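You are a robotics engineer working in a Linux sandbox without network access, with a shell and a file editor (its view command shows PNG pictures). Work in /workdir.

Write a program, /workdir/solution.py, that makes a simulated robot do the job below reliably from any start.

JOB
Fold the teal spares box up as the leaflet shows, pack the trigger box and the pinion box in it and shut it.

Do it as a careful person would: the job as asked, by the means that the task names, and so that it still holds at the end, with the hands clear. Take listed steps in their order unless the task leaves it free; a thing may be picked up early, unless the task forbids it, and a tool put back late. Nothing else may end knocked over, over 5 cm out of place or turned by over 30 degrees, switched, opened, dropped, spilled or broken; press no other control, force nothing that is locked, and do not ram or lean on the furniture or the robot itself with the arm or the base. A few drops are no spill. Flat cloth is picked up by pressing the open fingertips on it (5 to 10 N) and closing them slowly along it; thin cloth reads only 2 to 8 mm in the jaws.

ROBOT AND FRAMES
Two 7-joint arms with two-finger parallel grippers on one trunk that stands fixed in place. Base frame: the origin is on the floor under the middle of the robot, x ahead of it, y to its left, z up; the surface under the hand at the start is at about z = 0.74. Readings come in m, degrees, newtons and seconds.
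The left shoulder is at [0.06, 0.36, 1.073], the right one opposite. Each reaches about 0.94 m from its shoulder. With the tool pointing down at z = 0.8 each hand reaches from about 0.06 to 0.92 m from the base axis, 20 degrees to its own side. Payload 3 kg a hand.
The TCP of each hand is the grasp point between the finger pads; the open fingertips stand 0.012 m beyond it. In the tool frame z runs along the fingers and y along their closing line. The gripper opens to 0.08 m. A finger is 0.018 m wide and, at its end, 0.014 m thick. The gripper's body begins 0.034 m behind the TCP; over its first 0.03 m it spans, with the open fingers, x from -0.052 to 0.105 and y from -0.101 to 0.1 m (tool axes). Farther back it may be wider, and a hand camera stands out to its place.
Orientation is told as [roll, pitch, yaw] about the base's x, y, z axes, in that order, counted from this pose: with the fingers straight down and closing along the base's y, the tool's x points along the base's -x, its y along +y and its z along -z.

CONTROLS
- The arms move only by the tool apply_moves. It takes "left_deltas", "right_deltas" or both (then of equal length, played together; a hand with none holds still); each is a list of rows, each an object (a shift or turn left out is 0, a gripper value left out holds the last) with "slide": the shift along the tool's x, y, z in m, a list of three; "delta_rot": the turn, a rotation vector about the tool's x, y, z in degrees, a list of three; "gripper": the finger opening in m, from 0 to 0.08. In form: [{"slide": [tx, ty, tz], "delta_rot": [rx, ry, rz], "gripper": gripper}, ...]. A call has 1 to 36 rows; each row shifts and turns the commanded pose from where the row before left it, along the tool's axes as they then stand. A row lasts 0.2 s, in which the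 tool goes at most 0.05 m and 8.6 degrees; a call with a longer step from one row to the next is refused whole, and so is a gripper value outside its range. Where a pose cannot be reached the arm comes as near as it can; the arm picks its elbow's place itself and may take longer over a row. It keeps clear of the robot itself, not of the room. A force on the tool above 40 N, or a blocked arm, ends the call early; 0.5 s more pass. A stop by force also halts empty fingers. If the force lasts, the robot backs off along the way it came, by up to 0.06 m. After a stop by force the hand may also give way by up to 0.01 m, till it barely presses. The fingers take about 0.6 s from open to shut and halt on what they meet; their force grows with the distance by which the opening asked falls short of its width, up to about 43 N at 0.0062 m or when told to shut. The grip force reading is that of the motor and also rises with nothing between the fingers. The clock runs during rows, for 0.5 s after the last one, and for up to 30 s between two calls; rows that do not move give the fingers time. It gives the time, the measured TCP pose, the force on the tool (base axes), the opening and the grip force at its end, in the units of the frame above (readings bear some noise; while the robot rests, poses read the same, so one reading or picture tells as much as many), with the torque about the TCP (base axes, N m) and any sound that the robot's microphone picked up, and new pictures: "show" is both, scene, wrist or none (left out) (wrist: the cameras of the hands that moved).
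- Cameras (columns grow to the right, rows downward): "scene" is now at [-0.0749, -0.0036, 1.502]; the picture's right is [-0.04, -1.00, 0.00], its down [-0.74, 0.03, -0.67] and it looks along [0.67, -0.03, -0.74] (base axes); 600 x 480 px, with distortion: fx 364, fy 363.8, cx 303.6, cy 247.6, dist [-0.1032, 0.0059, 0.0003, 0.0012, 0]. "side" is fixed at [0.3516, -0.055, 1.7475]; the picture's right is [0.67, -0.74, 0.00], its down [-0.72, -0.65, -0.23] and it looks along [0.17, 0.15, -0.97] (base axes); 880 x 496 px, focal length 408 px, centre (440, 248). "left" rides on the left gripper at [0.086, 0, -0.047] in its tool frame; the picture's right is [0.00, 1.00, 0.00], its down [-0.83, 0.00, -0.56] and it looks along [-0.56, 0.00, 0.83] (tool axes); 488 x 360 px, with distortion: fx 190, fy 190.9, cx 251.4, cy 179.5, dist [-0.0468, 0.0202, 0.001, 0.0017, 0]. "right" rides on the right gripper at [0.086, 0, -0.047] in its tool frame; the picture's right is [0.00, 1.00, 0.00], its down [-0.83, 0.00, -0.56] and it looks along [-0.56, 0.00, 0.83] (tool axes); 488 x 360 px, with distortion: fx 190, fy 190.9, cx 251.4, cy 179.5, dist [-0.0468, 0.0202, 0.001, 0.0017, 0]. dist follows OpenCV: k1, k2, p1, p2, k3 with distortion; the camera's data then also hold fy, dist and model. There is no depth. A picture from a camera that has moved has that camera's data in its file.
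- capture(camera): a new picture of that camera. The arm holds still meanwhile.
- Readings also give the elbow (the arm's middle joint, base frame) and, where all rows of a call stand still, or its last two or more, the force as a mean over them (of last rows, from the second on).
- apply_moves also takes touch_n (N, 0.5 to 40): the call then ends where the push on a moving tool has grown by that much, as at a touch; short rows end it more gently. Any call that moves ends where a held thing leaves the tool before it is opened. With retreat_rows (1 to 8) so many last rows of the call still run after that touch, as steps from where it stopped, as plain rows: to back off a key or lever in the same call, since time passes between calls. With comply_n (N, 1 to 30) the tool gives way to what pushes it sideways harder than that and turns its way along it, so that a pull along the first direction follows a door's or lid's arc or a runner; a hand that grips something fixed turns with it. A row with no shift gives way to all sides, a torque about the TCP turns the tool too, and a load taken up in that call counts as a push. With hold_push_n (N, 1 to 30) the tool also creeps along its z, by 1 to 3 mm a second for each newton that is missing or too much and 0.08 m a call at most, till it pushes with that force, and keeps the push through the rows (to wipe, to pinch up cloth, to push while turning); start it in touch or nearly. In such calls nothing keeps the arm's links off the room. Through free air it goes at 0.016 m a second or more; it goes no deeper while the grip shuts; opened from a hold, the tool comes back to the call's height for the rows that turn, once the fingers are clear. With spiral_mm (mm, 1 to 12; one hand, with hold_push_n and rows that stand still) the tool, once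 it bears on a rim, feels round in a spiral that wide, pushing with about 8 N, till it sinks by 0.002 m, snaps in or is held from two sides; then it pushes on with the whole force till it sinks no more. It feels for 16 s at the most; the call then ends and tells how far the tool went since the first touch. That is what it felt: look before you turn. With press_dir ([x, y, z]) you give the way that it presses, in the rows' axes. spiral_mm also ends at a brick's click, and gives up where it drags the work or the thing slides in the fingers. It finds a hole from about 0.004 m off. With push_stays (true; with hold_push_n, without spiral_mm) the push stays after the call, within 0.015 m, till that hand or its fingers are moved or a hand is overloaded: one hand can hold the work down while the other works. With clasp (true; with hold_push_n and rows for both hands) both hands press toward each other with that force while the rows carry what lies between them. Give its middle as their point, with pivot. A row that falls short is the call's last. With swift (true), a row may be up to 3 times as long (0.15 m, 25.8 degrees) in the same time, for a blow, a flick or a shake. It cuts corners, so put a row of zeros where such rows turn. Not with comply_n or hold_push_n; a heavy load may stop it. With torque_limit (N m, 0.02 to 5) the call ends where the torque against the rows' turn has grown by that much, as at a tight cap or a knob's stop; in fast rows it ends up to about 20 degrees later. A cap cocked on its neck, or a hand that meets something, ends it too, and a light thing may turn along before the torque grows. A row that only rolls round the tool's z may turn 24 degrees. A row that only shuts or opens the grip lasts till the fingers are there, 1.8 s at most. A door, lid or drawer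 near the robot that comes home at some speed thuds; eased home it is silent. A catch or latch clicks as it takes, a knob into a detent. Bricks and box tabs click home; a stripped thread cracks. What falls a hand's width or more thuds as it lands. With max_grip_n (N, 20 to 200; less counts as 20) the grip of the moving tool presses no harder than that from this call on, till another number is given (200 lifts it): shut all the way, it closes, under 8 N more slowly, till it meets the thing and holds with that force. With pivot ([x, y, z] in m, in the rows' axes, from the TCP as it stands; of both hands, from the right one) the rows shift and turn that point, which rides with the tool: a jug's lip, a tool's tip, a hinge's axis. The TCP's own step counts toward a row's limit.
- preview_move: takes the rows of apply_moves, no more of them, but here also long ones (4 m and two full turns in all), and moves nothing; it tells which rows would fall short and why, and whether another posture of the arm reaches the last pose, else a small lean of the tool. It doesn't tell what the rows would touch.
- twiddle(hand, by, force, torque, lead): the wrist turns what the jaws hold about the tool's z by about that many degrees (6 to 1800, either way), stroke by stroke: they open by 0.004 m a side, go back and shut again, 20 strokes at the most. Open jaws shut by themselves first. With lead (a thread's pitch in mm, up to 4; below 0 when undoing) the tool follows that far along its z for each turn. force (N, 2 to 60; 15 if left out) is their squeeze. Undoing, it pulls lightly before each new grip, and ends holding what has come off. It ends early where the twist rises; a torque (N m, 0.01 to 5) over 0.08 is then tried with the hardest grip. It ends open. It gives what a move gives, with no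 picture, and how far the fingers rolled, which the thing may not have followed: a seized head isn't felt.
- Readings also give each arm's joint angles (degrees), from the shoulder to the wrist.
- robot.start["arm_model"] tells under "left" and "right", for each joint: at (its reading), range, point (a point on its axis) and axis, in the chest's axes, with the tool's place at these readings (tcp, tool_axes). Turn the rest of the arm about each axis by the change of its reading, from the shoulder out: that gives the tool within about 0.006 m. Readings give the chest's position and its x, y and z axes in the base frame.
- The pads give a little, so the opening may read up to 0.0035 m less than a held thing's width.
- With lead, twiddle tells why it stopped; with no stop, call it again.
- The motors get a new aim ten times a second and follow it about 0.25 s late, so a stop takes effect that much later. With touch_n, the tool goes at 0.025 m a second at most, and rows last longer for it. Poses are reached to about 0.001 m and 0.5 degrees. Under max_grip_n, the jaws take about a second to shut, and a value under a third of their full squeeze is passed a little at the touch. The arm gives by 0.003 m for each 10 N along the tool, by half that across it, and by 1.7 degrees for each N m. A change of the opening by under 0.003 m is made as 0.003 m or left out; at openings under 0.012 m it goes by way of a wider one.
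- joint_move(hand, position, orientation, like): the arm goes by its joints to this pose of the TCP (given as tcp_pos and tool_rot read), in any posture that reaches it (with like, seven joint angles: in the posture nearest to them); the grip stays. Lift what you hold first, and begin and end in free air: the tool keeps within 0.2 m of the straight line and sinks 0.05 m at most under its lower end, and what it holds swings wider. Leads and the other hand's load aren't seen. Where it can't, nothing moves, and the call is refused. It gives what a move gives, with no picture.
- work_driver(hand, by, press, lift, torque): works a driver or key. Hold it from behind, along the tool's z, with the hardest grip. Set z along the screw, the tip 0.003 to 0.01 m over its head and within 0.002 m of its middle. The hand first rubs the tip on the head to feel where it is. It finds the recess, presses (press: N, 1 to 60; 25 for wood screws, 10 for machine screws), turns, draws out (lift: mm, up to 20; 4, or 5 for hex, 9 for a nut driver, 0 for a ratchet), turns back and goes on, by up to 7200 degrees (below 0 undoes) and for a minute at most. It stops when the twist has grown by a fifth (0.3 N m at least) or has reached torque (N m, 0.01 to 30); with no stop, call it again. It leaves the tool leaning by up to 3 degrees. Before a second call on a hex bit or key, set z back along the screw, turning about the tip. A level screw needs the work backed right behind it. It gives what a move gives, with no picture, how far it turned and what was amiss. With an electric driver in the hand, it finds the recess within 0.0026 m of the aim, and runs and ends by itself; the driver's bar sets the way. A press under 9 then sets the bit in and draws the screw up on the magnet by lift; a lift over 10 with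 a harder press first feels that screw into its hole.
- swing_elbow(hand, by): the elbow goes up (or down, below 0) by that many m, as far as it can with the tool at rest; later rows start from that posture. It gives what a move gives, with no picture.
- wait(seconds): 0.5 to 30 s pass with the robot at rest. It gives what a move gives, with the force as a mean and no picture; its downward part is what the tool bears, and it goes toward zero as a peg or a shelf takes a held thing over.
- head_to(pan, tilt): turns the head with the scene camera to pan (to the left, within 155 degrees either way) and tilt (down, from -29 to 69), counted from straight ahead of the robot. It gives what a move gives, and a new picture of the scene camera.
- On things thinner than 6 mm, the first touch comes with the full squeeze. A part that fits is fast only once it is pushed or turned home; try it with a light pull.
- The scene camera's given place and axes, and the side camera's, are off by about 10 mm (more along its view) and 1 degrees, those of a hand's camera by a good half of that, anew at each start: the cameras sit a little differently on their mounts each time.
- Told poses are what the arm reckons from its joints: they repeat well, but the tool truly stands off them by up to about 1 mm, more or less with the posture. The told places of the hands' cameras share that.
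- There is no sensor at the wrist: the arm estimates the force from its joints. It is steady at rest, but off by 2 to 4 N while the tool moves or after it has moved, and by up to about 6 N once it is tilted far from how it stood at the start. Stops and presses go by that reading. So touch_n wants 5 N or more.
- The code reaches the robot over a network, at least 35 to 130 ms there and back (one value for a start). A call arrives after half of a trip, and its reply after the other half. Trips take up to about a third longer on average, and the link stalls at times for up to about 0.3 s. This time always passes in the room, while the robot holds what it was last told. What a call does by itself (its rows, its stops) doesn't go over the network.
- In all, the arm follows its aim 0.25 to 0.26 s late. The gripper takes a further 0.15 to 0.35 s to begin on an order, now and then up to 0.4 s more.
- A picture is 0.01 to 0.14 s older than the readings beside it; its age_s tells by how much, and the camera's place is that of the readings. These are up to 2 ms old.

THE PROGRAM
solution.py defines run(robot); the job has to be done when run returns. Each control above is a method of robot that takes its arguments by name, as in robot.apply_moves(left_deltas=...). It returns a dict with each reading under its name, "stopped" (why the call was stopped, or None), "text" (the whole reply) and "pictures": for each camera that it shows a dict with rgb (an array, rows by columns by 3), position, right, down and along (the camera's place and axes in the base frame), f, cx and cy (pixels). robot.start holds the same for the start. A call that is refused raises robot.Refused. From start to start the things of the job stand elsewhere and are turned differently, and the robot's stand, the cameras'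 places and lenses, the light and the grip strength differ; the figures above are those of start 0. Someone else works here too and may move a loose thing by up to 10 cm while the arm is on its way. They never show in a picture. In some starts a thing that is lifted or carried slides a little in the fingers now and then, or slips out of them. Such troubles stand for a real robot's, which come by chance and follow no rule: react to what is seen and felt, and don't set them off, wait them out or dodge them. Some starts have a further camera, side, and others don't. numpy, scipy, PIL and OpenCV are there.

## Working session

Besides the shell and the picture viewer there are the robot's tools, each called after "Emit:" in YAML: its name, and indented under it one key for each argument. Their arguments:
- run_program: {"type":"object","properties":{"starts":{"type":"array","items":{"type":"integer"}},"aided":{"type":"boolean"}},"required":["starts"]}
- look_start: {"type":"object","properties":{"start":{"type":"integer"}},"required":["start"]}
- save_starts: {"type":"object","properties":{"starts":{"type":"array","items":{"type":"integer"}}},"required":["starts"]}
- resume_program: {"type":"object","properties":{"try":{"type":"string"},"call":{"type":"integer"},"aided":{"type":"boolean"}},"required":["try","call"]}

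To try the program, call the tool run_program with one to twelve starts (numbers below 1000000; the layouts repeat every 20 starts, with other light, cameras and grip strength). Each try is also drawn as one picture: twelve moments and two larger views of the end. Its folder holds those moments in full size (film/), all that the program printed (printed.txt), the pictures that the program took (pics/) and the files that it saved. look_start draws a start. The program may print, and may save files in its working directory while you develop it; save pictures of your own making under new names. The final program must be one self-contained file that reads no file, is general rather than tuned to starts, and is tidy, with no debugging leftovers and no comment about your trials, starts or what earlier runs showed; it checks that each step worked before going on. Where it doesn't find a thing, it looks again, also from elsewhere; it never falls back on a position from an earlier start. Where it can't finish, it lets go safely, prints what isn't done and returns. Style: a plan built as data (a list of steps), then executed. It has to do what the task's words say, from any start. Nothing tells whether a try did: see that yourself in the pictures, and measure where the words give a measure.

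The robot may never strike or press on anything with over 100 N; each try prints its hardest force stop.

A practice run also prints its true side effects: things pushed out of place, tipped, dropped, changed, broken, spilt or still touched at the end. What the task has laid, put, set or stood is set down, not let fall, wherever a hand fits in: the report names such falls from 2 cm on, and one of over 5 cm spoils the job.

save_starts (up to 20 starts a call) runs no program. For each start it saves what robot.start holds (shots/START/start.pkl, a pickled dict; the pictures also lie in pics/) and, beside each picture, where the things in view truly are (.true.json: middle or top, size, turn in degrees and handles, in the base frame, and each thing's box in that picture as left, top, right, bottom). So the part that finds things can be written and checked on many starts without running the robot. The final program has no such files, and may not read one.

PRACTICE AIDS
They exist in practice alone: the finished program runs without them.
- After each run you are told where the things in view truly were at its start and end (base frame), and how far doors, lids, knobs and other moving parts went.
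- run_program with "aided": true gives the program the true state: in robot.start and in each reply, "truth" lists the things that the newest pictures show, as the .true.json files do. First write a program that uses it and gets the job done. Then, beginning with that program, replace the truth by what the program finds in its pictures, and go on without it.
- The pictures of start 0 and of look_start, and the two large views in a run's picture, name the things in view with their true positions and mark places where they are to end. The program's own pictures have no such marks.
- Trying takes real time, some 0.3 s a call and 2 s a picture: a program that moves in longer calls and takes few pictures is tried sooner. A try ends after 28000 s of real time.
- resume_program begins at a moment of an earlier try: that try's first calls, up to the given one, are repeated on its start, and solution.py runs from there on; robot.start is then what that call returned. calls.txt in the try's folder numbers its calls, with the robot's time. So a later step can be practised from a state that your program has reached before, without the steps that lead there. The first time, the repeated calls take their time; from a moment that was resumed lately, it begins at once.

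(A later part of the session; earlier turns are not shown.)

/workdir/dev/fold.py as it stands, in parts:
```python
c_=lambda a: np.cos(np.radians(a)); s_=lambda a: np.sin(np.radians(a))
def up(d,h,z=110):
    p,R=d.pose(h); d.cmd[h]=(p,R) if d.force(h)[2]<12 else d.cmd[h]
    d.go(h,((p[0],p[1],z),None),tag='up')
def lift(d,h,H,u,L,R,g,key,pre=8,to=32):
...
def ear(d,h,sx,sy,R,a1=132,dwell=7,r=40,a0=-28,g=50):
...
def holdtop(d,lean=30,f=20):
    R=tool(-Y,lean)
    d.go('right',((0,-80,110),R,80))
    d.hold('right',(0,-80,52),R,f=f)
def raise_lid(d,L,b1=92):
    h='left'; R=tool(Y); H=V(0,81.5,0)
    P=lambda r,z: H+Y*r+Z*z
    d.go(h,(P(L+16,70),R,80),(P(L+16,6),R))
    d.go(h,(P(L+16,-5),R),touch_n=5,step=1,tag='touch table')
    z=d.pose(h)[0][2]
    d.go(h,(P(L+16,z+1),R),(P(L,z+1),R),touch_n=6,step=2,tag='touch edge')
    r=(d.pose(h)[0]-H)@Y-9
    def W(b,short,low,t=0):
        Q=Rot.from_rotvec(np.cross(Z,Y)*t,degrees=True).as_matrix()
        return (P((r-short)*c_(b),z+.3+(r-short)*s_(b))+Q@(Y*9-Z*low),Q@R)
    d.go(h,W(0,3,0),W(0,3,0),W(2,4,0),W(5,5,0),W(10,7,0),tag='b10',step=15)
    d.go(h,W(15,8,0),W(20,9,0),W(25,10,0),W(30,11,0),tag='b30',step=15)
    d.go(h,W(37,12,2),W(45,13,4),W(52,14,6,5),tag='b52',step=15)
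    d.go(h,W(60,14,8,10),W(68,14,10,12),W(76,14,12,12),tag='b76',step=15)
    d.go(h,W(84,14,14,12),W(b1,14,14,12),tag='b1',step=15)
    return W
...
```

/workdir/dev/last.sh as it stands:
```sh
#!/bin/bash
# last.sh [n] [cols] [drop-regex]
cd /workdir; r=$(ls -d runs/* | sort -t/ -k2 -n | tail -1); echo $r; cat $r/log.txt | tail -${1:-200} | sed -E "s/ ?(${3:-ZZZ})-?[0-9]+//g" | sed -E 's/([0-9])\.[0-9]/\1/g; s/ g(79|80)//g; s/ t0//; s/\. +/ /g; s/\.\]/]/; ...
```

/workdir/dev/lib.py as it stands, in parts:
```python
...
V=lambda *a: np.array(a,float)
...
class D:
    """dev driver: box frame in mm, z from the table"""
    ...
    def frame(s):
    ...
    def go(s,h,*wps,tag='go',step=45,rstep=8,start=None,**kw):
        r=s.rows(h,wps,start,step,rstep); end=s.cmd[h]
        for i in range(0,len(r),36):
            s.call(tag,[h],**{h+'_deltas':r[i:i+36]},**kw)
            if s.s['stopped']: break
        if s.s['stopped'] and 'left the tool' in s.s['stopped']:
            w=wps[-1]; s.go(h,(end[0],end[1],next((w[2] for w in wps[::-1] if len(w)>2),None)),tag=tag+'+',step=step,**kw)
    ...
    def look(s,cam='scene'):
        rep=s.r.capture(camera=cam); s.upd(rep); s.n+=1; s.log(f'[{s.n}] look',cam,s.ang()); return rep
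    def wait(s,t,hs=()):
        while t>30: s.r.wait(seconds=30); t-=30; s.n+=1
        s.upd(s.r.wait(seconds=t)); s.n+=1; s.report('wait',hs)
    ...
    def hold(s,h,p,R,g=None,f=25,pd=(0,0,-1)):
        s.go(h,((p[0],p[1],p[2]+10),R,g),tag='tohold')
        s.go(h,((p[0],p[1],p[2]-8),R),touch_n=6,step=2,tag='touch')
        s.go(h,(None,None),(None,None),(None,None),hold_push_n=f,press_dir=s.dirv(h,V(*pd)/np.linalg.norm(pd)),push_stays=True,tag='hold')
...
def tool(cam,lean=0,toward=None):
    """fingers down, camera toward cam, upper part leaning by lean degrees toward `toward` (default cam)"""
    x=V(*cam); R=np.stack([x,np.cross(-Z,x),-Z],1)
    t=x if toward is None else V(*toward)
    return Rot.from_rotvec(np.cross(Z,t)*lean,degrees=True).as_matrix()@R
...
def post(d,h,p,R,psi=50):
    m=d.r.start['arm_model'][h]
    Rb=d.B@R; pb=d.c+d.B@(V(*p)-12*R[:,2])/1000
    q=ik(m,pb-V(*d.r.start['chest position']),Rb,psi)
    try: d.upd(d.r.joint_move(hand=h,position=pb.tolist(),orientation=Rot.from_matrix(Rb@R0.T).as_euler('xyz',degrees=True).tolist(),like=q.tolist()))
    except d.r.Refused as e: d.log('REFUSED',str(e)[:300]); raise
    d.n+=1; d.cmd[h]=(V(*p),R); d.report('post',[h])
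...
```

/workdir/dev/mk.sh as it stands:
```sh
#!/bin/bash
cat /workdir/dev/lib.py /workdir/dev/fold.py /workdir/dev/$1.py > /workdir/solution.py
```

Emit:
resume_program:
  try: "043_start14"
  call: 122
  aided: true

```text
start 14: the program ran to its end; ended at 311 s after 30 calls; force stops 0; side effects: none; picture: runs/046_start14/film.png
truly, at the start (base frame, m): teal spares box middle [0.518, 0.091, 0.741], turned 9.0 degrees; trigger box middle [0.633, -0.313, 0.754], turned -109.0 degrees; teal spares box inside top [0.518, 0.093, 0.743], turned 9.0 degrees; pinion box middle [0.617, -0.157, 0.756], turned -104.0 degrees; teal spares box back wall middle [0.502, 0.194, 0.741], turned to -0.0 degrees (shut 90.0, open 0.0); teal spares box left side middle [0.406, 0.073, 0.741], turned to 0.0 degrees (shut 90.0, open 0.0); teal spares box left back ear middle [0.389, 0.175, 0.741], turned to 0.0 degrees (shut 90.0, open 0.0); teal spares box right side middle [0.631, 0.109, 0.741], turned to 0.0 degrees (shut 90.0, open 0.0); teal spares box right back ear middle [0.614, 0.212, 0.741], turned to 0.0 degrees (shut 90.0, open 0.0); teal spares box lid middle [0.486, 0.292, 0.741], turned to 0.0 degrees (shut 90.0, open 0.0); teal spares box front wall middle [0.535, -0.012, 0.741], turned to -0.0 degrees (shut 90.0, open 0.0); teal spares box wall top middle [0.539, -0.037, 0.741], turned to -0.0 degrees (shut 90.0, open 0.0); teal spares box left lid wing middle [0.382, 0.278, 0.741], turned to 0.0 degrees (shut 90.0, open 0.0); teal spares box left front ear middle [0.423, -0.033, 0.741], turned to -0.0 degrees (shut 90.0, open 0.0); teal spares box right lid wing middle [0.588, 0.311, 0.741], turned to 0.0 degrees (shut 90.0, open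 0.0); teal spares box right front ear middle [0.648, 0.004, 0.741], turned to -0.0 degrees (shut 90.0, open 0.0)
truly, at the end (base frame, m): teal spares box middle [0.526, 0.064, 0.742], turned 9.0 degrees; trigger box middle [0.633, -0.313, 0.754], turned -109.0 degrees; teal spares box inside top [0.526, 0.066, 0.743], turned 9.0 degrees; pinion box middle [0.617, -0.157, 0.756], turned -104.0 degrees; teal spares box wall top middle [0.539, -0.013, 0.787], turned to 90.5 degrees (shut 90.0, open 0.0); teal spares box front wall middle [0.54, -0.017, 0.764], turned to 89.3 degrees (shut 90.0, open 0.0); teal spares box inner wall middle [0.539, -0.01, 0.764], turned to 88.6 degrees (shut 90.0, open 0.0); teal spares box lid middle [0.494, 0.264, 0.75], turned to 6.5 degrees (shut 90.0, open 0.0); teal spares box lid flap middle [0.478, 0.357, 0.761], turned to 1.0 degrees (shut 90.0, open 0.0); teal spares box left lid wing middle [0.39, 0.25, 0.751], turned to 0.1 degrees (shut 90.0, open 0.0); teal spares box right lid wing middle [0.596, 0.284, 0.751], turned to 0.1 degrees (shut 90.0, open 0.0); teal spares box left side middle [0.436, 0.049, 0.764], turned to 90.4 degrees (shut 90.0, open 0.0); teal spares box right side middle [0.617, 0.079, 0.764], turned to 90.0 degrees (shut 90.0, open 0.0); teal spares box back wall middle [0.51, 0.167, 0.742], turned to -0.0 degrees (shut 90.0, open 0.0); teal spares box right back ear middle [0.579, 0.156, 0.764], turned to 81.2 degrees (shut 90.0, open 0.0); teal spares box left back ear middle [0.448, 0.133, 0.764], turned to 85.4 degrees (shut 90.0, open 0.0)
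truly, parts that move: teal spares box back wall turns from 90 (shut) to 0 (open) degrees: -0 at the start, -1.1 to 4 on the way, -0 at the end; teal spares box left side turns from 90 (shut) to 0 (open) degrees: 0 at the start, 0 to 90.4 on the way, 90.4 at the end; teal spares box left back ear turns from 90 (shut) to 0 (open) degrees: 0 at the start, 0 to 85.5 on the way, 85.4 at the end; teal spares box right side turns from 90 (shut) to 0 (open) degrees: 0 at the start, 0 to 90.1 on the way, 90 at the end; teal spares box right back ear turns from 90 (shut) to 0 (open) degrees: 0 at the start, 0 to 81.3 on the way, 81.2 at the end; teal spares box lid turns from 90 (shut) to 0 (open) degrees: 0 at the start, 0 to 55.4 on the way, 6.5 at the end; teal spares box front wall turns from 90 (shut) to 0 (open) degrees: -0 at the start, -0 to 90.5 on the way, 89.3 at the end; teal spares box wall top turns from 90 (shut) to 0 (open) degrees: -0 at the start, -0 to 90.7 on the way, 90.5 at the end
```

```bash
cd /workdir && bash dev/last.sh 60 200 'LS|RS|LFE|RFE|FW|WT|IW'
```

```text
runs/046_start14
[1] go: r (0 -119 200) F(-1 2 -0) b[0 0 2] y9 LBE86 RBE81
[2] post: l (0 340 199) F(-2 0 0) b[0 0 2] y9 LBE86 RBE81
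[3] post: r (0 -119 199) F(-1 0 -0) b[0 0 2] y9 LBE86 RBE81
[4] look scene b[0 0 2] y9 LBE86 RBE81
[5] go: r (0 -79 109) F(-1 0 1) b[0 0 2] y9 LBE86 RBE81
[6] tohold: r (0 -79 62) F(0 -2 0) b[0 0 2] y9 LBE86 RBE81
[7] touch: r (0 -80 48) F(0 0 2) b[0 0 1] y9 LBE86 RBE81 TOUCH
[8] hold: r (0 -79 48) F(-2 -2 20) b[1 0 1] y9 LBE86 RBE81
[9] go: l (0 331 6) F(-2 0 1) b[0 0 2] y9 LBE86 RBE81
[10] touch table: l (0 332 0) F(-1 0 1) b[0 0 2] y9 LBE86 RBE81 TOUCH
[11] touch edge: l (0 325 1) F(-3 0 0) b[0 0 2] y9 LBE86 RBE81 TOUCH
[12] b10: l (0 319 39) F(-1 11 2) b[0 -3 1] y9 LBE86 RBE81 BW3 LID8
[13] b30: l (0 286 113) F(-1 7 4) b[0 -3 1] y9 LBE86 RBE81 BW1 LID34 FL5
[14] b52: l (0 226 169) F(-1 1 2) b[0 -3 1] y9 LBE86 RBE81 BW4 LID55 FL4
[15] b76: l (0 141 200) F(-1 0 0) b[0 -3 1] y9 LBE86 RBE81 LID17 FL1
[16] b1: l (0 48 202) F(-3 1 0) b[0 -3 1] y9 LBE86 RBE81 LID17 FL1
[17] look side b[0 -3 1] y9 LBE86 RBE81 LID17 FL1
[18] back: l (1 298 260) F(-1 0 0) b[0 -2 1] y9 LBE86 RBE81 LID17 FL1
[19] look scene b[0 -2 1] y9 LBE86 RBE81 LID17 FL1
a 108
[20] over: l (0 202 56) F(-1 0 0) b[0 -2 1] y9 LBE86 RBE81 LID17 FL1
[21] down: l (0 211 14) F(-1 1 0) b[0 -2 2] y9 LBE85 RBE81 BW-1 LID8 FL1
[22] tohold: l (0 212 13) F(-1 1 0) b[0 -2 2] y9 LBE85 RBE81 BW-1 LID7 FL1
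[23] touch: l (0 212 3) F(-1 0 1) b[0 -2 2] y9 LBE85 RBE81 BW-1 LID1 FL1 TOUCH
[24] hold: l (0 212 3) F(-6 3 10) b[0 -2 2] y9 LBE85 RBE81 BW-1 LID1 FL1
[25] wait: l (0 212 3) F(-5 3 10) b[0 -2 2] y9 LBE85 RBE81 BW-1 LID1 FL1
[26] up: l (0 211 106) F(-2 0 1) b[0 -2 1] y9 LBE85 RBE81 LID6 FL1
[27] look scene b[0 -2 1] y9 LBE85 RBE81 LID6 FL1
[28] up: r (0 -81 101) F(0 2 0) b[0 -2 2] y9 LBE85 RBE81 LID6 FL1
[29] look side b[0 -2 2] y9 LBE85 RBE81 LID6 FL1
[30] look scene b[0 -2 2] y9 LBE85 RBE81 LID6 FL1
```

```bash
cd /workdir
python3 - <<'EOF'
s=open('dev/fold.py').read()
s=s[:s.index('def raise_lid')]+'''
def lidpt(bw,lid,s,n=0):
    """point s along the lid from its hinge, n outside of its middle plane"""
    a=bw+lid
    return V(0,81.5+45.5*c_(bw)+s*c_(a)+n*s_(a),1.5+45.5*s_(bw)+s*s_(a)-n*c_(a))
def under(bw,lid,L,lean,e=19):
    """fingertip pose whose inner face carries the lid's end e from the tip (or whose corner pushes its back)"""
    a=bw+lid; R=tool(Y,lean); f=-R[:,2]; n=V(0,c_(lean),-s_(lean))
    if a<=90-lean: return (lidpt(bw,lid,L,1.5)-f*e+n*9,R)
    k=1 if a<180-lean else -1
    return (lidpt(bw,lid,L-e,1.5)+n*9*k,R)
def raise_lid(d,L,lid1=30,dwell=0):
    h='left'; R=tool(Y,25)
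    d.go(h,((0,127+L+30,90),R,80),((0,127+L+25,6),R),((0,127+L-2,6),R),tag='under')
    d.go(h,*[under(b,l,L,t) for b,l,t in ((6,12,25),(12,16,28),(20,19,30))],tag='b20',step=20)
    d.go(h,*[under(b,l,L,t) for b,l,t in ((30,21,30),(40,22,28),(50,22,25))],tag='b50',step=20)
    d.go(h,*[under(b,l,L,t) for b,l,t in ((60,22,20),(70,22,15),(80,22,10))],tag='b80',step=20)
    d.go(h,*[under(b,l,L,t) for b,l,t in ((90,22,10),(90,lid1,10))],tag='b90',step=20)
    if dwell: d.wait(dwell,[h])
def let_lid(d,L):
    d.go('left',*[under(b,l,L,t) for b,l,t in ((80,20,10),(65,14,15),(50,8,25),(35,4,25))],((0,127+L+20,150),tool(Y)),((0,127+L+20,270),None),tag='back')
def flatten(d):
    h='left'; R=tool(Y)
    W=lambda b: (lidpt(b,b*.15,85,-1.5)+Z*9*s_(b*1.15),R)
    p=W(62)[0]
    d.go(h,((0,p[1],270),R),(p,R),tag='over')
    d.go(h,*[W(b) for b in np.linspace(62,4,6)],tag='down',step=25)
    d.hold(h,(0,212,3),R,f=10)
    d.wait(8,[h])
    up(d,h); d.look()
'''
open('dev/fold.py','w').write(s)
EOF
cat > dev/e14.py <<'EOF'
def run(robot):
    d=D(robot)
    try:
        d.go('right',((0,-120,200),None))
        post(d,'left',(0,340,200),tool(Y)); post(d,'right',(0,-120,200),tool(-Y,20)); d.look(); d.frame()
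        holdtop(d); d.frame()
        lift(d,'left',V(0,127,0),Y,189,tool(Y),80,'LID',pre=5,to=38)
        d.go('left',((0,335,20),None),tag='low')
        raise_lid(d,189)
        d.look('side')
        let_lid(d,189)
        d.look()
        flatten(d)
        up(d,'right')
    except SystemExit: pass
    d.look('side'); d.look()
EOF
bash dev/mk.sh e14
```

```text
(no output)
```

Emit:
resume_program:
  try: "043_start14"
  call: 122
  aided: true

```text
start 14: the program ran to its end; ended at 316 s after 33 calls; force stops 0; side effects: none; picture: runs/047_start14/film.png
truly, at the start (base frame, m): teal spares box middle [0.518, 0.091, 0.741], turned 9.0 degrees; trigger box middle [0.633, -0.313, 0.754], turned -109.0 degrees; teal spares box inside top [0.518, 0.093, 0.743], turned 9.0 degrees; pinion box middle [0.617, -0.157, 0.756], turned -104.0 degrees; teal spares box back wall middle [0.502, 0.194, 0.741], turned to -0.0 degrees (shut 90.0, open 0.0); teal spares box left side middle [0.406, 0.073, 0.741], turned to 0.0 degrees (shut 90.0, open 0.0); teal spares box left back ear middle [0.389, 0.175, 0.741], turned to 0.0 degrees (shut 90.0, open 0.0); teal spares box right side middle [0.631, 0.109, 0.741], turned to 0.0 degrees (shut 90.0, open 0.0); teal spares box right back ear middle [0.614, 0.212, 0.741], turned to 0.0 degrees (shut 90.0, open 0.0); teal spares box lid middle [0.486, 0.292, 0.741], turned to 0.0 degrees (shut 90.0, open 0.0); teal spares box front wall middle [0.535, -0.012, 0.741], turned to -0.0 degrees (shut 90.0, open 0.0); teal spares box wall top middle [0.539, -0.037, 0.741], turned to -0.0 degrees (shut 90.0, open 0.0); teal spares box left lid wing middle [0.382, 0.278, 0.741], turned to 0.0 degrees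 (shut 90.0, open 0.0); teal spares box left front ear middle [0.423, -0.033, 0.741], turned to -0.0 degrees (shut 90.0, open 0.0); teal spares box right lid wing middle [0.588, 0.311, 0.741], turned to 0.0 degrees (shut 90.0, open 0.0); teal spares box right front ear middle [0.648, 0.004, 0.741], turned to -0.0 degrees (shut 90.0, open 0.0)
truly, at the end (base frame, m): teal spares box middle [0.526, 0.065, 0.741], turned 9.0 degrees; trigger box middle [0.633, -0.313, 0.754], turned -109.0 degrees; teal spares box inside top [0.526, 0.067, 0.743], turned 9.0 degrees; pinion box middle [0.617, -0.157, 0.756], turned -104.0 degrees; teal spares box wall top middle [0.539, -0.012, 0.787], turned to 90.5 degrees (shut 90.0, open 0.0); teal spares box front wall middle [0.54, -0.015, 0.764], turned to 89.3 degrees (shut 90.0, open 0.0); teal spares box inner wall middle [0.539, -0.008, 0.764], turned to 88.6 degrees (shut 90.0, open 0.0); teal spares box lid middle [0.494, 0.265, 0.753], turned to 5.9 degrees (shut 90.0, open 0.0); teal spares box lid flap middle [0.478, 0.358, 0.766], turned to 1.2 degrees (shut 90.0, open 0.0); teal spares box left lid wing middle [0.39, 0.251, 0.753], turned to 0.1 degrees (shut 90.0, open 0.0); teal spares box right lid wing middle [0.596, 0.285, 0.753], turned to 0.1 degrees (shut 90.0, open 0.0); teal spares box left side middle [0.436, 0.051, 0.764], turned to 90.4 degrees (shut 90.0, open 0.0); teal spares box right side middle [0.617, 0.08, 0.764], turned to 89.8 degrees (shut 90.0, open 0.0); teal spares box back wall middle [0.51, 0.168, 0.742], turned to 1.6 degrees (shut 90.0, open 0.0); teal spares box right back ear middle [0.579, 0.157, 0.764], turned to 81.5 degrees (shut 90.0, open 0.0); teal spares box left back ear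 middle [0.448, 0.134, 0.764], turned to 85.4 degrees (shut 90.0, open 0.0)
truly, parts that move: teal spares box back wall turns from 90 (shut) to 0 (open) degrees: -0 at the start, -0.3 to 20.1 on the way, 1.6 at the end; teal spares box left side turns from 90 (shut) to 0 (open) degrees: 0 at the start, 0 to 90.4 on the way, 90.4 at the end; teal spares box left back ear turns from 90 (shut) to 0 (open) degrees: 0 at the start, 0 to 85.5 on the way, 85.4 at the end; teal spares box right side turns from 90 (shut) to 0 (open) degrees: 0 at the start, 0 to 90.1 on the way, 89.8 at the end; teal spares box right back ear turns from 90 (shut) to 0 (open) degrees: 0 at the start, 0 to 81.5 on the way, 81.5 at the end; teal spares box lid turns from 90 (shut) to 0 (open) degrees: 0 at the start, 0 to 56.3 on the way, 5.9 at the end; teal spares box front wall turns from 90 (shut) to 0 (open) degrees: -0 at the start, -0 to 90.5 on the way, 89.3 at the end; teal spares box wall top turns from 90 (shut) to 0 (open) degrees: -0 at the start, -0 to 90.7 on the way, 90.5 at the end
```

```bash
cd /workdir && bash dev/last.sh 28 200 'LS|RS|LFE|RFE|FW|WT|IW'
```

```text
runs/047_start14
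[6] tohold: r (0 -79 61) F(-1 -2 0) b[0 0 2] y9 LBE86 RBE81
[7] touch: r (0 -79 48) F(-1 -1 2) b[0 0 1] y9 LBE86 RBE81 TOUCH
[8] hold: r (0 -79 48) F(-4 -3 18) b[0 0 1] y9 LBE86 RBE81
[9] go: l (0 329 6) F(-1 0 0) b[1 0 2] y9 LBE86 RBE81
[10] touch table: l (0 329 0) F(-2 0 0) b[1 0 2] y9 LBE86 RBE81 TOUCH
[11] touch edge: l (0 325 1) F(-2 0 0) b[1 0 2] y9 LBE86 RBE81 TOUCH
[12] lift: l (0 282 119) F(-1 7 4) b[0 -2 1] y9 LBE86 RBE81 LID37 FL6
[13] back: l (0 330 116) F(-2 0 0) b[0 -2 2] y9 LBE86 RBE81 LID8 FL1
[14] low: l (0 334 19) F(-1 -1 0) b[0 -2 1] y9 LBE86 RBE81 LID8 FL1
[15] under: l (0 313 6) F(0 1 0) b[0 -2 1] y9 LBE86 RBE81 LID8 FL1
[16] b20: l (0 270 113) F(-3 1 0) b[0 -2 2] y9 LBE86 RBE81 BW10 LID30 FL1
[17] b50: l (0 173 194) F(-1 1 -0) b[1 -1 2] y9 LBE86 RBE82 BW20 LID56 FL2
[18] b80: l (0 64 212) F(-1 0 -0) b[1 -1 1] y9 LBE86 RBE82 BW2 LID17 FL1
[19] b90: l (0 6 194) F(-1 0 0) b[1 -1 1] y9 LBE86 RBE82 BW2 LID17 FL1
[20] look side b[1 -1 1] y9 LBE86 RBE82 BW2 LID17 FL1
[21] back: l (0 337 269) F(-1 0 -0) b[1 -1 1] y9 LBE86 RBE82 BW2 LID17 FL1
[22] look scene b[1 -1 1] y9 LBE86 RBE82 BW2 LID17 FL1
[23] over: l (0 128 132) F(-2 0 1) b[1 -1 1] y9 LBE85 RBE82 BW2 LID17 FL1
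[24] down: l (0 210 13) F(-1 0 2) b[1 -1 1] y9 LBE85 RBE82 LID6 FL1
[25] tohold: l (0 210 13) F(-1 0 1) b[1 -1 1] y9 LBE85 RBE82 LID6 FL1
[26] touch: l (0 211 3) F(0 0 2) b[1 -1 1] y9 LBE85 RBE82 FL1 TOUCH
[27] hold: l (0 211 3) F(-1 1 9) b[1 -1 1] y9 LBE85 RBE82 FL1
[28] wait: l (0 211 3) F(-1 1 9) b[1 -1 1] y9 LBE85 RBE82 FL1
[29] up: l (0 210 107) F(-1 0 0) b[1 -1 1] y9 LBE85 RBE82 BW2 LID6 FL1
[30] look scene b[1 -1 1] y9 LBE85 RBE82 BW2 LID6 FL1
[31] up: r (0 -81 101) F(-1 0 0) b[0 -1 1] y9 LBE85 RBE82 BW2 LID6 FL1
[32] look side b[0 -1 1] y9 LBE85 RBE82 BW2 LID6 FL1
[33] look scene b[0 -1 1] y9 LBE85 RBE82 BW2 LID6 FL1
```

```bash
cd /workdir
cat > dev/e14.py <<'EOF'
def corner(bw,lid,s,lean):
    R=tool(Y,lean); n=V(0,c_(lean),-s_(lean))
    return (lidpt(bw,lid,s,1.5)+n*9,R)
def run(robot):
    d=D(robot); h='left'
    try:
        d.go('right',((0,-120,200),None))
        post(d,'left',(0,340,200),tool(Y)); post(d,'right',(0,-120,200),tool(-Y,20)); d.look(); d.frame()
        holdtop(d); d.frame()
        lift(d,'left',V(0,127,0),Y,189,tool(Y),80,'LID',pre=5,to=38)
        L=189; R=tool(Y,25)
        d.go(h,((0,127+L+25,90),R,80),((0,127+L+25,6),R),((0,127+L-2,6),R),tag='under')
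        d.go(h,*[under(b,l,L,t) for b,l,t in ((3,14,25),(6,22,32),(9,28,45))],tag='ramp',step=20)
        d.go(h,corner(10,32,168,55),tag='corner',step=20)
        d.go(h,corner(12,34,147,55),tag='slide',step=10)
        for b,t in ((20,55),(28,52),(36,48),(44,44),(52,40),(60,35),(70,28),(80,20),(90,15)):
            d.go(h,corner(b,38,147,t),tag=f'b{b}',step=10)
        d.wait(2,[h])
        d.look('side')
        d.go(h,*[corner(b,l,147,t) for b,l,t in ((80,30,20),(60,20,35),(40,10,45))],((0,340,150),tool(Y)),((0,340,270),None),tag='back')
        d.look()
        flatten(d)
        up(d,'right')
    except SystemExit: pass
    d.look('side'); d.look()
EOF
bash dev/mk.sh e14
```

```text
(no output)
```

Emit:
resume_program:
  try: "043_start14"
  call: 122
  aided: true

```text
start 14: the program ran to its end; ended at 329 s after 41 calls; force stops 0; side effects: none; picture: runs/048_start14/film.png
truly, at the start (base frame, m): teal spares box middle [0.518, 0.091, 0.741], turned 9.0 degrees; trigger box middle [0.633, -0.313, 0.754], turned -109.0 degrees; teal spares box inside top [0.518, 0.093, 0.743], turned 9.0 degrees; pinion box middle [0.617, -0.157, 0.756], turned -104.0 degrees; teal spares box back wall middle [0.502, 0.194, 0.741], turned to -0.0 degrees (shut 90.0, open 0.0); teal spares box left side middle [0.406, 0.073, 0.741], turned to 0.0 degrees (shut 90.0, open 0.0); teal spares box left back ear middle [0.389, 0.175, 0.741], turned to 0.0 degrees (shut 90.0, open 0.0); teal spares box right side middle [0.631, 0.109, 0.741], turned to 0.0 degrees (shut 90.0, open 0.0); teal spares box right back ear middle [0.614, 0.212, 0.741], turned to 0.0 degrees (shut 90.0, open 0.0); teal spares box lid middle [0.486, 0.292, 0.741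], turned to 0.0 degrees (shut 90.0, open 0.0); teal spares box front wall middle [0.535, -0.012, 0.741], turned to -0.0 degrees (shut 90.0, open 0.0); teal spares box wall top middle [0.539, -0.037, 0.741], turned to -0.0 degrees (shut 90.0, open 0.0); teal spares box left lid wing middle [0.382, 0.278, 0.741], turned to 0.0 degrees (shut 90.0, open 0.0); teal spares box left front ear middle [0.423, -0.033, 0.741], turned to -0.0 degrees (shut 90.0, open 0.0); teal spares box right lid wing middle [0.588, 0.311, 0.741], turned to 0.0 degrees (shut 90.0, open 0.0); teal spares box right front ear middle [0.648, 0.004, 0.741], turned to -0.0 degrees (shut 90.0, open 0.0)
truly, at the end (base frame, m): teal spares box middle [0.526, 0.066, 0.741], turned 9.0 degrees; trigger box middle [0.633, -0.313, 0.754], turned -109.0 degrees; teal spares box inside top [0.526, 0.067, 0.743], turned 9.0 degrees; pinion box middle [0.617, -0.157, 0.756], turned -104.0 degrees; teal spares box wall top middle [0.539, -0.012, 0.787], turned to 90.4 degrees (shut 90.0, open 0.0); teal spares box front wall middle [0.539, -0.015, 0.764], turned to 89.3 degrees (shut 90.0, open 0.0); teal spares box inner wall middle [0.538, -0.008, 0.764], turned to 88.7 degrees (shut 90.0, open 0.0); teal spares box lid middle [0.493, 0.265, 0.754], turned to 6.7 degrees (shut 90.0, open 0.0); teal spares box lid flap middle [0.478, 0.358, 0.764], turned to -13.0 degrees (shut 90.0, open 0.0); teal spares box left lid wing middle [0.39, 0.251, 0.755], turned to 0.0 degrees (shut 90.0, open 0.0); teal spares box right lid wing middle [0.596, 0.285, 0.755], turned to 0.0 degrees (shut 90.0, open 0.0); teal spares box right side middle [0.617, 0.081, 0.764], turned to 89.9 degrees (shut 90.0, open 0.0);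 teal spares box left side middle [0.436, 0.051, 0.764], turned to 90.4 degrees (shut 90.0, open 0.0); teal spares box back wall middle [0.509, 0.169, 0.742], turned to 1.8 degrees (shut 90.0, open 0.0); teal spares box right back ear middle [0.578, 0.157, 0.764], turned to 81.5 degrees (shut 90.0, open 0.0); teal spares box left back ear middle [0.448, 0.134, 0.764], turned to 85.4 degrees (shut 90.0, open 0.0)
truly, parts that move: teal spares box back wall turns from 90 (shut) to 0 (open) degrees: -0 at the start, -0.2 to 18.9 on the way, 1.8 at the end; teal spares box left side turns from 90 (shut) to 0 (open) degrees: 0 at the start, 0 to 90.4 on the way, 90.4 at the end; teal spares box left back ear turns from 90 (shut) to 0 (open) degrees: 0 at the start, 0 to 85.5 on the way, 85.4 at the end; teal spares box right side turns from 90 (shut) to 0 (open) degrees: 0 at the start, 0 to 90.1 on the way, 89.9 at the end; teal spares box right back ear turns from 90 (shut) to 0 (open) degrees: 0 at the start, 0 to 81.5 on the way, 81.5 at the end; teal spares box lid turns from 90 (shut) to 0 (open) degrees: 0 at the start, 0 to 114.5 on the way, 6.7 at the end; teal spares box front wall turns from 90 (shut) to 0 (open) degrees: -0 at the start, -0 to 90.5 on the way, 89.3 at the end; teal spares box wall top turns from 90 (shut) to 0 (open) degrees: -0 at the start, -0 to 90.7 on the way, 90.4 at the end
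```

```bash
cd /workdir && bash dev/last.sh 28 200 'LS|RS|LFE|RFE|FW|WT|IW'
```

```text
runs/048_start14
[14] under: l (0 313 5) F(-2 1 1) b[0 -2 1] y9 LBE86 RBE81 LID8 FL1
[15] ramp: l (0 271 100) F(-2 -1 0) b[0 -2 1] y9 LBE86 RBE81 BW9 LID27 FL1
[16] corner: l (0 257 113) F(0 -1 -1) b[0 -2 2] y9 LBE86 RBE81 BW11 LID30 FL2
[17] slide: l (0 234 108) F(-2 -1 -1) b[0 -2 2] y9 LBE86 RBE81 BW10 LID36 FL1
[18] b20: l (0 209 134) F(-1 0 -2) b[0 -2 2] y9 t1 LBE86 RBE81 BW17 LID40 FL1
[19] b28: l (0 189 149) F(0 0 -0) b[0 -1 2] y9 LBE86 RBE81 BW18 LID49 FL1
[20] b36: l (0 165 163) F(-1 0 -1) b[0 -1 3] y9 t1 LBE86 RBE81 BW19 LID56 FL1
[21] b44: l (0 143 172) F(0 -1 -0) b[0 -1 2] y9 LBE86 RBE82 BW19 LID67 FL1
[22] b52: l (0 118 178) F(-1 0 0) b[0 -1 2] y9 LBE86 RBE82 BW19 LID75 FL1
[23] b60: l (0 92 182) F(0 1 0) b[0 -1 2] y9 LBE85 RBE82 BW18 LID85 FL1
[24] b70: l (0 60 181) F(0 -1 0) b[0 -1 2] y9 LBE85 RBE82 BW17 LID96 FL1
[25] b80: l (0 30 175) F(-2 1 1) b[0 -1 1] y9 LBE85 RBE82 BW16 LID105 FL1
[26] b90: l (0 1 162) F(-2 -1 0) b[0 -1 1] y9 LBE85 RBE82 BW14 LID114 FL1
[27] wait: l (0 1 162) F(-2 -1 0) b[0 -1 1] y9 LBE85 RBE82 BW14 LID114 FL1
[28] look side b[0 -1 1] y9 LBE85 RBE82 BW14 LID114 FL1
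[29] back: l (1 340 270) F(-2 0 -0) b[0 -1 1] y9 LBE85 RBE82 BW3 LID56 FL-37
[30] look scene b[0 -1 1] y9 LBE85 RBE82 BW3 LID56 FL-37
[31] over: l (0 128 131) F(-1 0 0) b[0 -1 1] y9 LBE85 RBE82 BW3 LID56 FL-37
[32] down: l (0 211 13) F(-2 0 -0) b[0 -1 1] y9 LBE85 RBE82 LID6 FL-33
[33] tohold: l (0 212 13) F(-1 0 0) b[0 -1 1] y9 LBE85 RBE82 LID6 FL-33
[34] touch: l (0 211 7) F(-2 0 3) b[0 -1 1] y9 LBE85 RBE82 LID2 FL-12 TOUCH
[35] hold: l (0 211 3) F(-2 -1 2) b[0 -1 1] y9 LBE85 RBE82
[36] wait: l (0 211 3) F(-4 0 10) b[0 -1 1] y9 LBE85 RBE82
[37] up: l (0 211 106) F(-1 0 0) b[0 -1 1] y9 LBE85 RBE82 BW2 LID6 FL-13
[38] look scene b[0 -1 1] y9 LBE85 RBE82 BW2 LID6 FL-13
[39] up: r (1 -81 100) F(0 0 -0) b[1 0 1] y9 LBE85 RBE82 BW2 LID7 FL-13
[40] look side b[1 0 1] y9 LBE85 RBE82 BW2 LID7 FL-13
[41] look scene b[1 0 1] y9 LBE85 RBE82 BW2 LID7 FL-13
```

```bash
cd /workdir
python3 - <<'EOF'
s=open('dev/e14.py').read()
s=s.replace("        lift(d,'left',V(0,127,0)","        for sx in (1,-1): ear(d,'left',sx,1,tool(Y),r=36,a1=146,a0=20)\n        lift(d,'left',V(0,127,0)")
s=s.replace("""((80,30,20),(60,20,35),(40,10,45))],((0,340,150),tool(Y)),((0,340,270),None),tag='back')""","""((80,30,20),(60,20,35),(40,10,45))],((0,350,120),tool(Y,20)),((0,350,270),tool(Y)),tag='back')""")
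open('dev/e14.py','w').write(s)
EOF
bash dev/mk.sh e14
```

```text
(no output)
```

Emit:
resume_program:
  try: "043_start14"
  call: 122
  aided: true

```text
start 14: the program ran to its end; ended at 361 s after 51 calls; force stops 0; side effects: none; picture: runs/049_start14/film.png
truly, at the start (base frame, m): teal spares box middle [0.518, 0.091, 0.741], turned 9.0 degrees; trigger box middle [0.633, -0.313, 0.754], turned -109.0 degrees; teal spares box inside top [0.518, 0.093, 0.743], turned 9.0 degrees; pinion box middle [0.617, -0.157, 0.756], turned -104.0 degrees; teal spares box back wall middle [0.502, 0.194, 0.741], turned to -0.0 degrees (shut 90.0, open 0.0); teal spares box left side middle [0.406, 0.073, 0.741], turned to 0.0 degrees (shut 90.0, open 0.0); teal spares box left back ear middle [0.389, 0.175, 0.741], turned to 0.0 degrees (shut 90.0, open 0.0); teal spares box right side middle [0.631, 0.109, 0.741], turned to 0.0 degrees (shut 90.0, open 0.0); teal spares box right back ear middle [0.614, 0.212, 0.741], turned to 0.0 degrees (shut 90.0, open 0.0); teal spares box lid middle [0.486, 0.292, 0.741], turned to 0.0 degrees (shut 90.0, open 0.0); teal spares box front wall middle [0.535, -0.012, 0.741], turned to -0.0 degrees (shut 90.0, open 0.0); teal spares box wall top middle [0.539, -0.037, 0.741], turned to -0.0 degrees (shut 90.0, open 0.0); teal spares box left lid wing middle [0.382, 0.278, 0.741], turned to 0.0 degrees (shut 90.0, open 0.0); teal spares box left front ear middle [0.423, -0.033, 0.741], turned to -0.0 degrees (shut 90.0, open 0.0); teal spares box right lid wing middle [0.588, 0.311, 0.741], turned to 0.0 degrees (shut 90.0, open 0.0); teal spares box right front ear middle [0.648, 0.004, 0.741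], turned to -0.0 degrees (shut 90.0, open 0.0)
truly, at the end (base frame, m): teal spares box middle [0.526, 0.066, 0.741], turned 9.0 degrees; trigger box middle [0.633, -0.313, 0.754], turned -109.0 degrees; teal spares box inside top [0.526, 0.068, 0.743], turned 9.0 degrees; pinion box middle [0.617, -0.157, 0.756], turned -104.0 degrees; teal spares box wall top middle [0.539, -0.011, 0.787], turned to 90.4 degrees (shut 90.0, open 0.0); teal spares box front wall middle [0.54, -0.015, 0.764], turned to 89.3 degrees (shut 90.0, open 0.0); teal spares box inner wall middle [0.538, -0.007, 0.764], turned to 88.7 degrees (shut 90.0, open 0.0); teal spares box lid middle [0.494, 0.266, 0.753], turned to 6.8 degrees (shut 90.0, open 0.0); teal spares box lid flap middle [0.478, 0.359, 0.762], turned to -13.2 degrees (shut 90.0, open 0.0); teal spares box left lid wing middle [0.39, 0.252, 0.753], turned to 0.1 degrees (shut 90.0, open 0.0); teal spares box right lid wing middle [0.596, 0.286, 0.753], turned to 0.1 degrees (shut 90.0, open 0.0); teal spares box right side middle [0.617, 0.081, 0.764], turned to 90.0 degrees (shut 90.0, open 0.0); teal spares box left side middle [0.436, 0.051, 0.764], turned to 90.5 degrees (shut 90.0, open 0.0); teal spares box back wall middle [0.509, 0.169, 0.742], turned to 1.2 degrees (shut 90.0, open 0.0); teal spares box right back ear middle [0.579, 0.153, 0.764], turned to 92.6 degrees (shut 90.0, open 0.0); teal spares box left back ear middle [0.449, 0.13, 0.764], turned to 96.4 degrees (shut 90.0, open 0.0)
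truly, parts that move: teal spares box back wall turns from 90 (shut) to 0 (open) degrees: -0 at the start, -0.3 to 17.8 on the way, 1.2 at the end; teal spares box left side turns from 90 (shut) to 0 (open) degrees: 0 at the start, 0 to 90.6 on the way, 90.5 at the end; teal spares box left back ear turns from 90 (shut) to 0 (open) degrees: 0 at the start, 0 to 161.9 on the way, 96.4 at the end; teal spares box right side turns from 90 (shut) to 0 (open) degrees: 0 at the start, 0 to 90.1 on the way, 90 at the end; teal spares box right back ear turns from 90 (shut) to 0 (open) degrees: 0 at the start, 0 to 156.2 on the way, 92.6 at the end; teal spares box lid turns from 90 (shut) to 0 (open) degrees: 0 at the start, 0 to 117.1 on the way, 6.8 at the end; teal spares box front wall turns from 90 (shut) to 0 (open) degrees: -0 at the start, -0 to 90.5 on the way, 89.3 at the end; teal spares box wall top turns from 90 (shut) to 0 (open) degrees: -0 at the start, -0 to 90.7 on the way, 90.4 at the end
```

```bash
cd /workdir && bash dev/last.sh 43 200 'LFE|RFE|FW|WT|IW'
```

```text
runs/049_start14
[9] ear 1 1: l (58 115 11) F(0 0 1) g50 b[1 0 2] y9 LS90 RS90 LBE86 RBE81
[10] ear 90: l (24 88 18) F(-3 0 0) g50 b[1 0 2] y9 LS90 RS90 LBE86 RBE92
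[11] ear max: l (28 54 13) F(-2 0 0) g49 b[1 0 1] y9 LS90 RS90 LBE86 RBE156
[12] wait: l (29 55 14) F(-2 0 0) g50 b[1 0 1] y9 LS90 RS90 LBE86 RBE156
[13] back: l (30 108 61) F(-2 0 0) g50 b[1 0 2] y9 LS90 RS90 LBE86 RBE93
[14] ear -1 1: l (-59 115 11) F(-1 0 -0) g50 b[1 0 2] y9 LS90 RS90 LBE86 RBE93
[15] ear 90: l (-24 88 18) F(-2 0 0) g50 b[1 0 2] y9 LS90 RS90 LBE93 RBE93
[16] ear max: l (-31 54 13) F(-1 0 2) g50 b[1 0 1] y9 LS91 RS90 LBE162 RBE93
[17] wait: l (-31 55 13) F(-1 0 2) g50 b[1 0 1] y9 LS91 RS90 LBE162 RBE93
[18] back: l (-31 108 62) F(-2 0 0) g50 b[1 0 2] y9 LS91 RS90 LBE96 RBE93
[19] go: l (0 330 6) F(-1 0 2) b[1 0 2] y9 LS91 RS90 LBE96 RBE93
[20] touch table: l (0 329 0) F(-2 0 1) b[1 0 2] y9 LS91 RS90 LBE96 RBE93 TOUCH
[21] touch edge: l (0 326 1) F(-1 0 0) b[1 0 2] y9 LS91 RS90 LBE96 RBE93 TOUCH
[22] lift: l (0 283 117) F(-2 9 7) b[1 -2 1] y9 LS91 RS90 LBE96 RBE93 LID38 FL3
[23] back: l (0 330 116) F(-1 0 0) b[1 -2 1] y9 LS91 RS90 LBE96 RBE93 LID8 FL1
[24] under: l (0 313 5) F(-2 -1 -0) b[1 -1 1] y9 LS91 RS90 LBE96 RBE93 LID8 FL1
[25] ramp: l (0 270 100) F(0 0 -0) b[1 -1 1] y9 LS91 RS90 LBE96 RBE93 BW9 LID28 FL1
[26] corner: l (0 256 112) F(0 0 -0) b[1 -1 2] y9 LS91 RS90 LBE96 RBE93 BW11 LID30 FL2
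[27] slide: l (0 235 108) F(-2 3 3) b[1 -1 1] y9 LS91 RS90 LBE96 RBE93 BW4 LID43 FL1
[28] b20: l (1 208 132) F(-1 0 0) b[1 -1 2] y9 t1 LS91 RS90 LBE96 RBE93 BW15 LID43 FL1
[29] b28: l (0 187 148) F(-1 0 -0) b[1 -1 2] y9 LS91 RS90 LBE96 RBE93 BW17 LID51 FL1
[30] b36: l (0 166 161) F(0 0 -0) b[1 -1 2] y9 LS91 RS90 LBE96 RBE93 BW18 LID59 FL1
[31] b44: l (0 141 170) F(-1 0 0) b[1 -1 2] y9 LS91 RS90 LBE96 RBE93 BW18 LID69 FL1
[32] b52: l (0 116 177) F(-3 0 1) b[1 -1 1] y9 LS91 RS90 LBE96 RBE93 BW17 LID78 FL1
[33] b60: l (1 91 180) F(-1 1 0) b[1 -1 1] y9 LS91 RS90 LBE96 RBE93 BW16 LID87 FL1
[34] b70: l (1 59 179) F(-1 0 -0) b[1 -1 2] y9 LS91 RS90 LBE96 RBE93 BW16 LID98 FL1
[35] b80: l (1 29 172) F(0 1 1) b[1 -1 1] y9 LS91 RS90 LBE96 RBE93 BW14 LID108 FL1
[36] b90: l (0 0 160) F(-1 0 1) b[1 -1 1] y9 LS91 RS90 LBE96 RBE93 BW12 LID117 FL1
[37] wait: l (1 0 160) F(-2 0 0) b[1 -1 1] y9 LS91 RS90 LBE96 RBE93 BW12 LID117 FL1
[38] look side b[1 -1 1] y9 LS91 RS90 LBE96 RBE93 BW12 LID117 FL1
[39] back: l (0 348 269) F(-1 0 0) b[1 -1 1] y9 LS90 RS90 LBE96 RBE93 BW2 LID56 FL-38
[40] look scene b[1 -1 1] y9 LS90 RS90 LBE96 RBE93 BW2 LID56 FL-38
[41] over: l (0 128 129) F(-2 0 -0) b[2 0 1] y9 LS90 RS90 LBE96 RBE93 BW2 LID56 FL-38
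[42] down: l (0 210 12) F(-1 0 1) b[2 0 1] y9 LS90 RS90 LBE96 RBE93 LID6 FL-30
[43] tohold: l (0 210 12) F(-1 -1 1) b[2 0 1] y9 LS90 RS90 LBE96 RBE93 LID6 FL-29
[44] touch: l (0 211 4) F(-1 0 2) b[2 0 1] y9 LS90 RS90 LBE96 RBE93 LID1 FL-3 TOUCH
[45] hold: l (0 211 3) F(-1 0 9) b[2 0 1] y9 LS90 RS90 LBE96 RBE93
[46] wait: l (0 211 3) F(-1 0 9) b[2 0 1] y9 LS90 RS90 LBE96 RBE93
[47] up: l (0 210 106) F(-1 0 -0) b[2 0 1] y9 LS90 RS90 LBE96 RBE93 BW1 LID6 FL-13
[48] look scene b[2 0 1] y9 LS90 RS90 LBE96 RBE93 BW1 LID6 FL-13
[49] up: r (1 -81 101) F(-1 0 0) b[1 0 1] y9 LS90 RS90 LBE96 RBE93 BW1 LID7 FL-13
[50] look side b[1 0 1] y9 LS90 RS90 LBE96 RBE93 BW1 LID7 FL-13
[51] look scene b[1 0 1] y9 LS90 RS90 LBE96 RBE93 BW1 LID7 FL-13
```

```bash
cd /workdir
cat > dev/e14.py <<'EOF'
def corner(bw,lid,s,lean=None):
    if lean is None: lean=min(66,140-bw-lid)
    R=tool(Y,lean); n=V(0,c_(lean),-s_(lean))
    return (lidpt(bw,lid,s,1.5)+n*9,R)
def run(robot):
    d=D(robot); h='left'
    try:
        d.go('right',((0,-120,200),None))
        post(d,'left',(0,340,200),tool(Y)); post(d,'right',(0,-120,200),tool(-Y,20)); d.look(); d.frame()
        holdtop(d,40); d.frame()
        lift(d,'left',V(0,127,0),Y,189,tool(Y),80,'LID',pre=5,to=38)
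        L=189; R=tool(Y,25)
        d.go(h,((0,127+L+25,90),R,80),((0,127+L+25,6),R),((0,127+L-2,6),R),tag='under')
        d.go(h,*[under(b,l,L,t) for b,l,t in ((3,14,25),(6,22,32),(9,28,45))],corner(10,32,168,55),corner(14,42,160,62),corner(14,52,150,66),tag='ramp',step=20)
        d.go(h,corner(8,66,120),corner(8,66,85),tag='slide',step=10)
        for b,l in ((18,62),(26,60),(34,58),(42,56),(50,54),(60,52),(70,50),(80,48),(90,48)):
            d.go(h,corner(b,l,85),tag=f'b{b}',step=10)
        d.wait(2,[h])
        d.look('side')
        d.go(h,*[corner(b,l,85) for b,l in ((80,40),(60,32),(45,25))],((0,260,120),None),((0,330,200),tool(Y,20)),((0,330,270),tool(Y)),tag='back')
        d.look()
        flatten(d)
        up(d,'right')
    except SystemExit: pass
    d.look('side'); d.look()
EOF
bash dev/mk.sh e14
```

```text
(no output)
```

Emit:
resume_program:
  try: "043_start14"
  call: 122
  aided: true

```text
start 14: the program ran to its end; ended at 328 s after 40 calls; force stops 0; side effects: none; picture: runs/050_start14/film.png
truly, at the start (base frame, m): teal spares box middle [0.518, 0.091, 0.741], turned 9.0 degrees; trigger box middle [0.633, -0.313, 0.754], turned -109.0 degrees; teal spares box inside top [0.518, 0.093, 0.743], turned 9.0 degrees; pinion box middle [0.617, -0.157, 0.756], turned -104.0 degrees; teal spares box back wall middle [0.502, 0.194, 0.741], turned to -0.0 degrees (shut 90.0, open 0.0); teal spares box left side middle [0.406, 0.073, 0.741], turned to 0.0 degrees (shut 90.0, open 0.0); teal spares box left back ear middle [0.389, 0.175, 0.741], turned to 0.0 degrees (shut 90.0, open 0.0); teal spares box right side middle [0.631, 0.109, 0.741], turned to 0.0 degrees (shut 90.0, open 0.0); teal spares box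 right back ear middle [0.614, 0.212, 0.741], turned to 0.0 degrees (shut 90.0, open 0.0); teal spares box lid middle [0.486, 0.292, 0.741], turned to 0.0 degrees (shut 90.0, open 0.0); teal spares box front wall middle [0.535, -0.012, 0.741], turned to -0.0 degrees (shut 90.0, open 0.0); teal spares box wall top middle [0.539, -0.037, 0.741], turned to -0.0 degrees (shut 90.0, open 0.0); teal spares box left lid wing middle [0.382, 0.278, 0.741], turned to 0.0 degrees (shut 90.0, open 0.0); teal spares box left front ear middle [0.423, -0.033, 0.741], turned to -0.0 degrees (shut 90.0, open 0.0); teal spares box right lid wing middle [0.588, 0.311, 0.741], turned to 0.0 degrees (shut 90.0, open 0.0); teal spares box right front ear middle [0.648, 0.004, 0.741], turned to -0.0 degrees (shut 90.0, open 0.0)
truly, at the end (base frame, m): teal spares box middle [0.526, 0.067, 0.741], turned 9.0 degrees; trigger box middle [0.633, -0.313, 0.754], turned -109.0 degrees; teal spares box inside top [0.526, 0.069, 0.743], turned 9.0 degrees; pinion box middle [0.617, -0.157, 0.756], turned -104.0 degrees; teal spares box wall top middle [0.539, -0.01, 0.787], turned to 90.4 degrees (shut 90.0, open 0.0); teal spares box front wall middle [0.539, -0.014, 0.764], turned to 89.3 degrees (shut 90.0, open 0.0); teal spares box inner wall middle [0.538, -0.007, 0.764], turned to 88.7 degrees (shut 90.0, open 0.0); teal spares box lid middle [0.493, 0.267, 0.751], turned to 6.9 degrees (shut 90.0, open 0.0); teal spares box lid flap middle [0.478, 0.36, 0.762], turned to 1.2 degrees (shut 90.0, open 0.0); teal spares box left lid wing middle [0.39, 0.253, 0.751], turned to 0.0 degrees (shut 90.0, open 0.0); teal spares box right lid wing middle [0.595, 0.287, 0.751], turned to 0.0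 degrees (shut 90.0, open 0.0); teal spares box right side middle [0.616, 0.082, 0.764], turned to 90.0 degrees (shut 90.0, open 0.0); teal spares box left side middle [0.436, 0.052, 0.764], turned to 90.4 degrees (shut 90.0, open 0.0); teal spares box back wall middle [0.509, 0.17, 0.742], turned to 0.0 degrees (shut 90.0, open 0.0); teal spares box right back ear middle [0.578, 0.159, 0.764], turned to 81.6 degrees (shut 90.0, open 0.0); teal spares box left back ear middle [0.448, 0.136, 0.764], turned to 85.4 degrees (shut 90.0, open 0.0)
truly, parts that move: teal spares box back wall turns from 90 (shut) to 0 (open) degrees: -0 at the start, -0.1 to 15.4 on the way, 0 at the end; teal spares box left side turns from 90 (shut) to 0 (open) degrees: 0 at the start, 0 to 90.4 on the way, 90.4 at the end; teal spares box left back ear turns from 90 (shut) to 0 (open) degrees: 0 at the start, 0 to 85.5 on the way, 85.4 at the end; teal spares box right side turns from 90 (shut) to 0 (open) degrees: 0 at the start, 0 to 90.1 on the way, 90 at the end; teal spares box right back ear turns from 90 (shut) to 0 (open) degrees: 0 at the start, 0 to 81.7 on the way, 81.6 at the end; teal spares box lid turns from 90 (shut) to 0 (open) degrees: 0 at the start, 0 to 127.7 on the way, 6.9 at the end; teal spares box front wall turns from 90 (shut) to 0 (open) degrees: -0 at the start, -0 to 90.6 on the way, 89.3 at the end; teal spares box wall top turns from 90 (shut) to 0 (open) degrees: -0 at the start, -0 to 90.7 on the way, 90.4 at the end
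```

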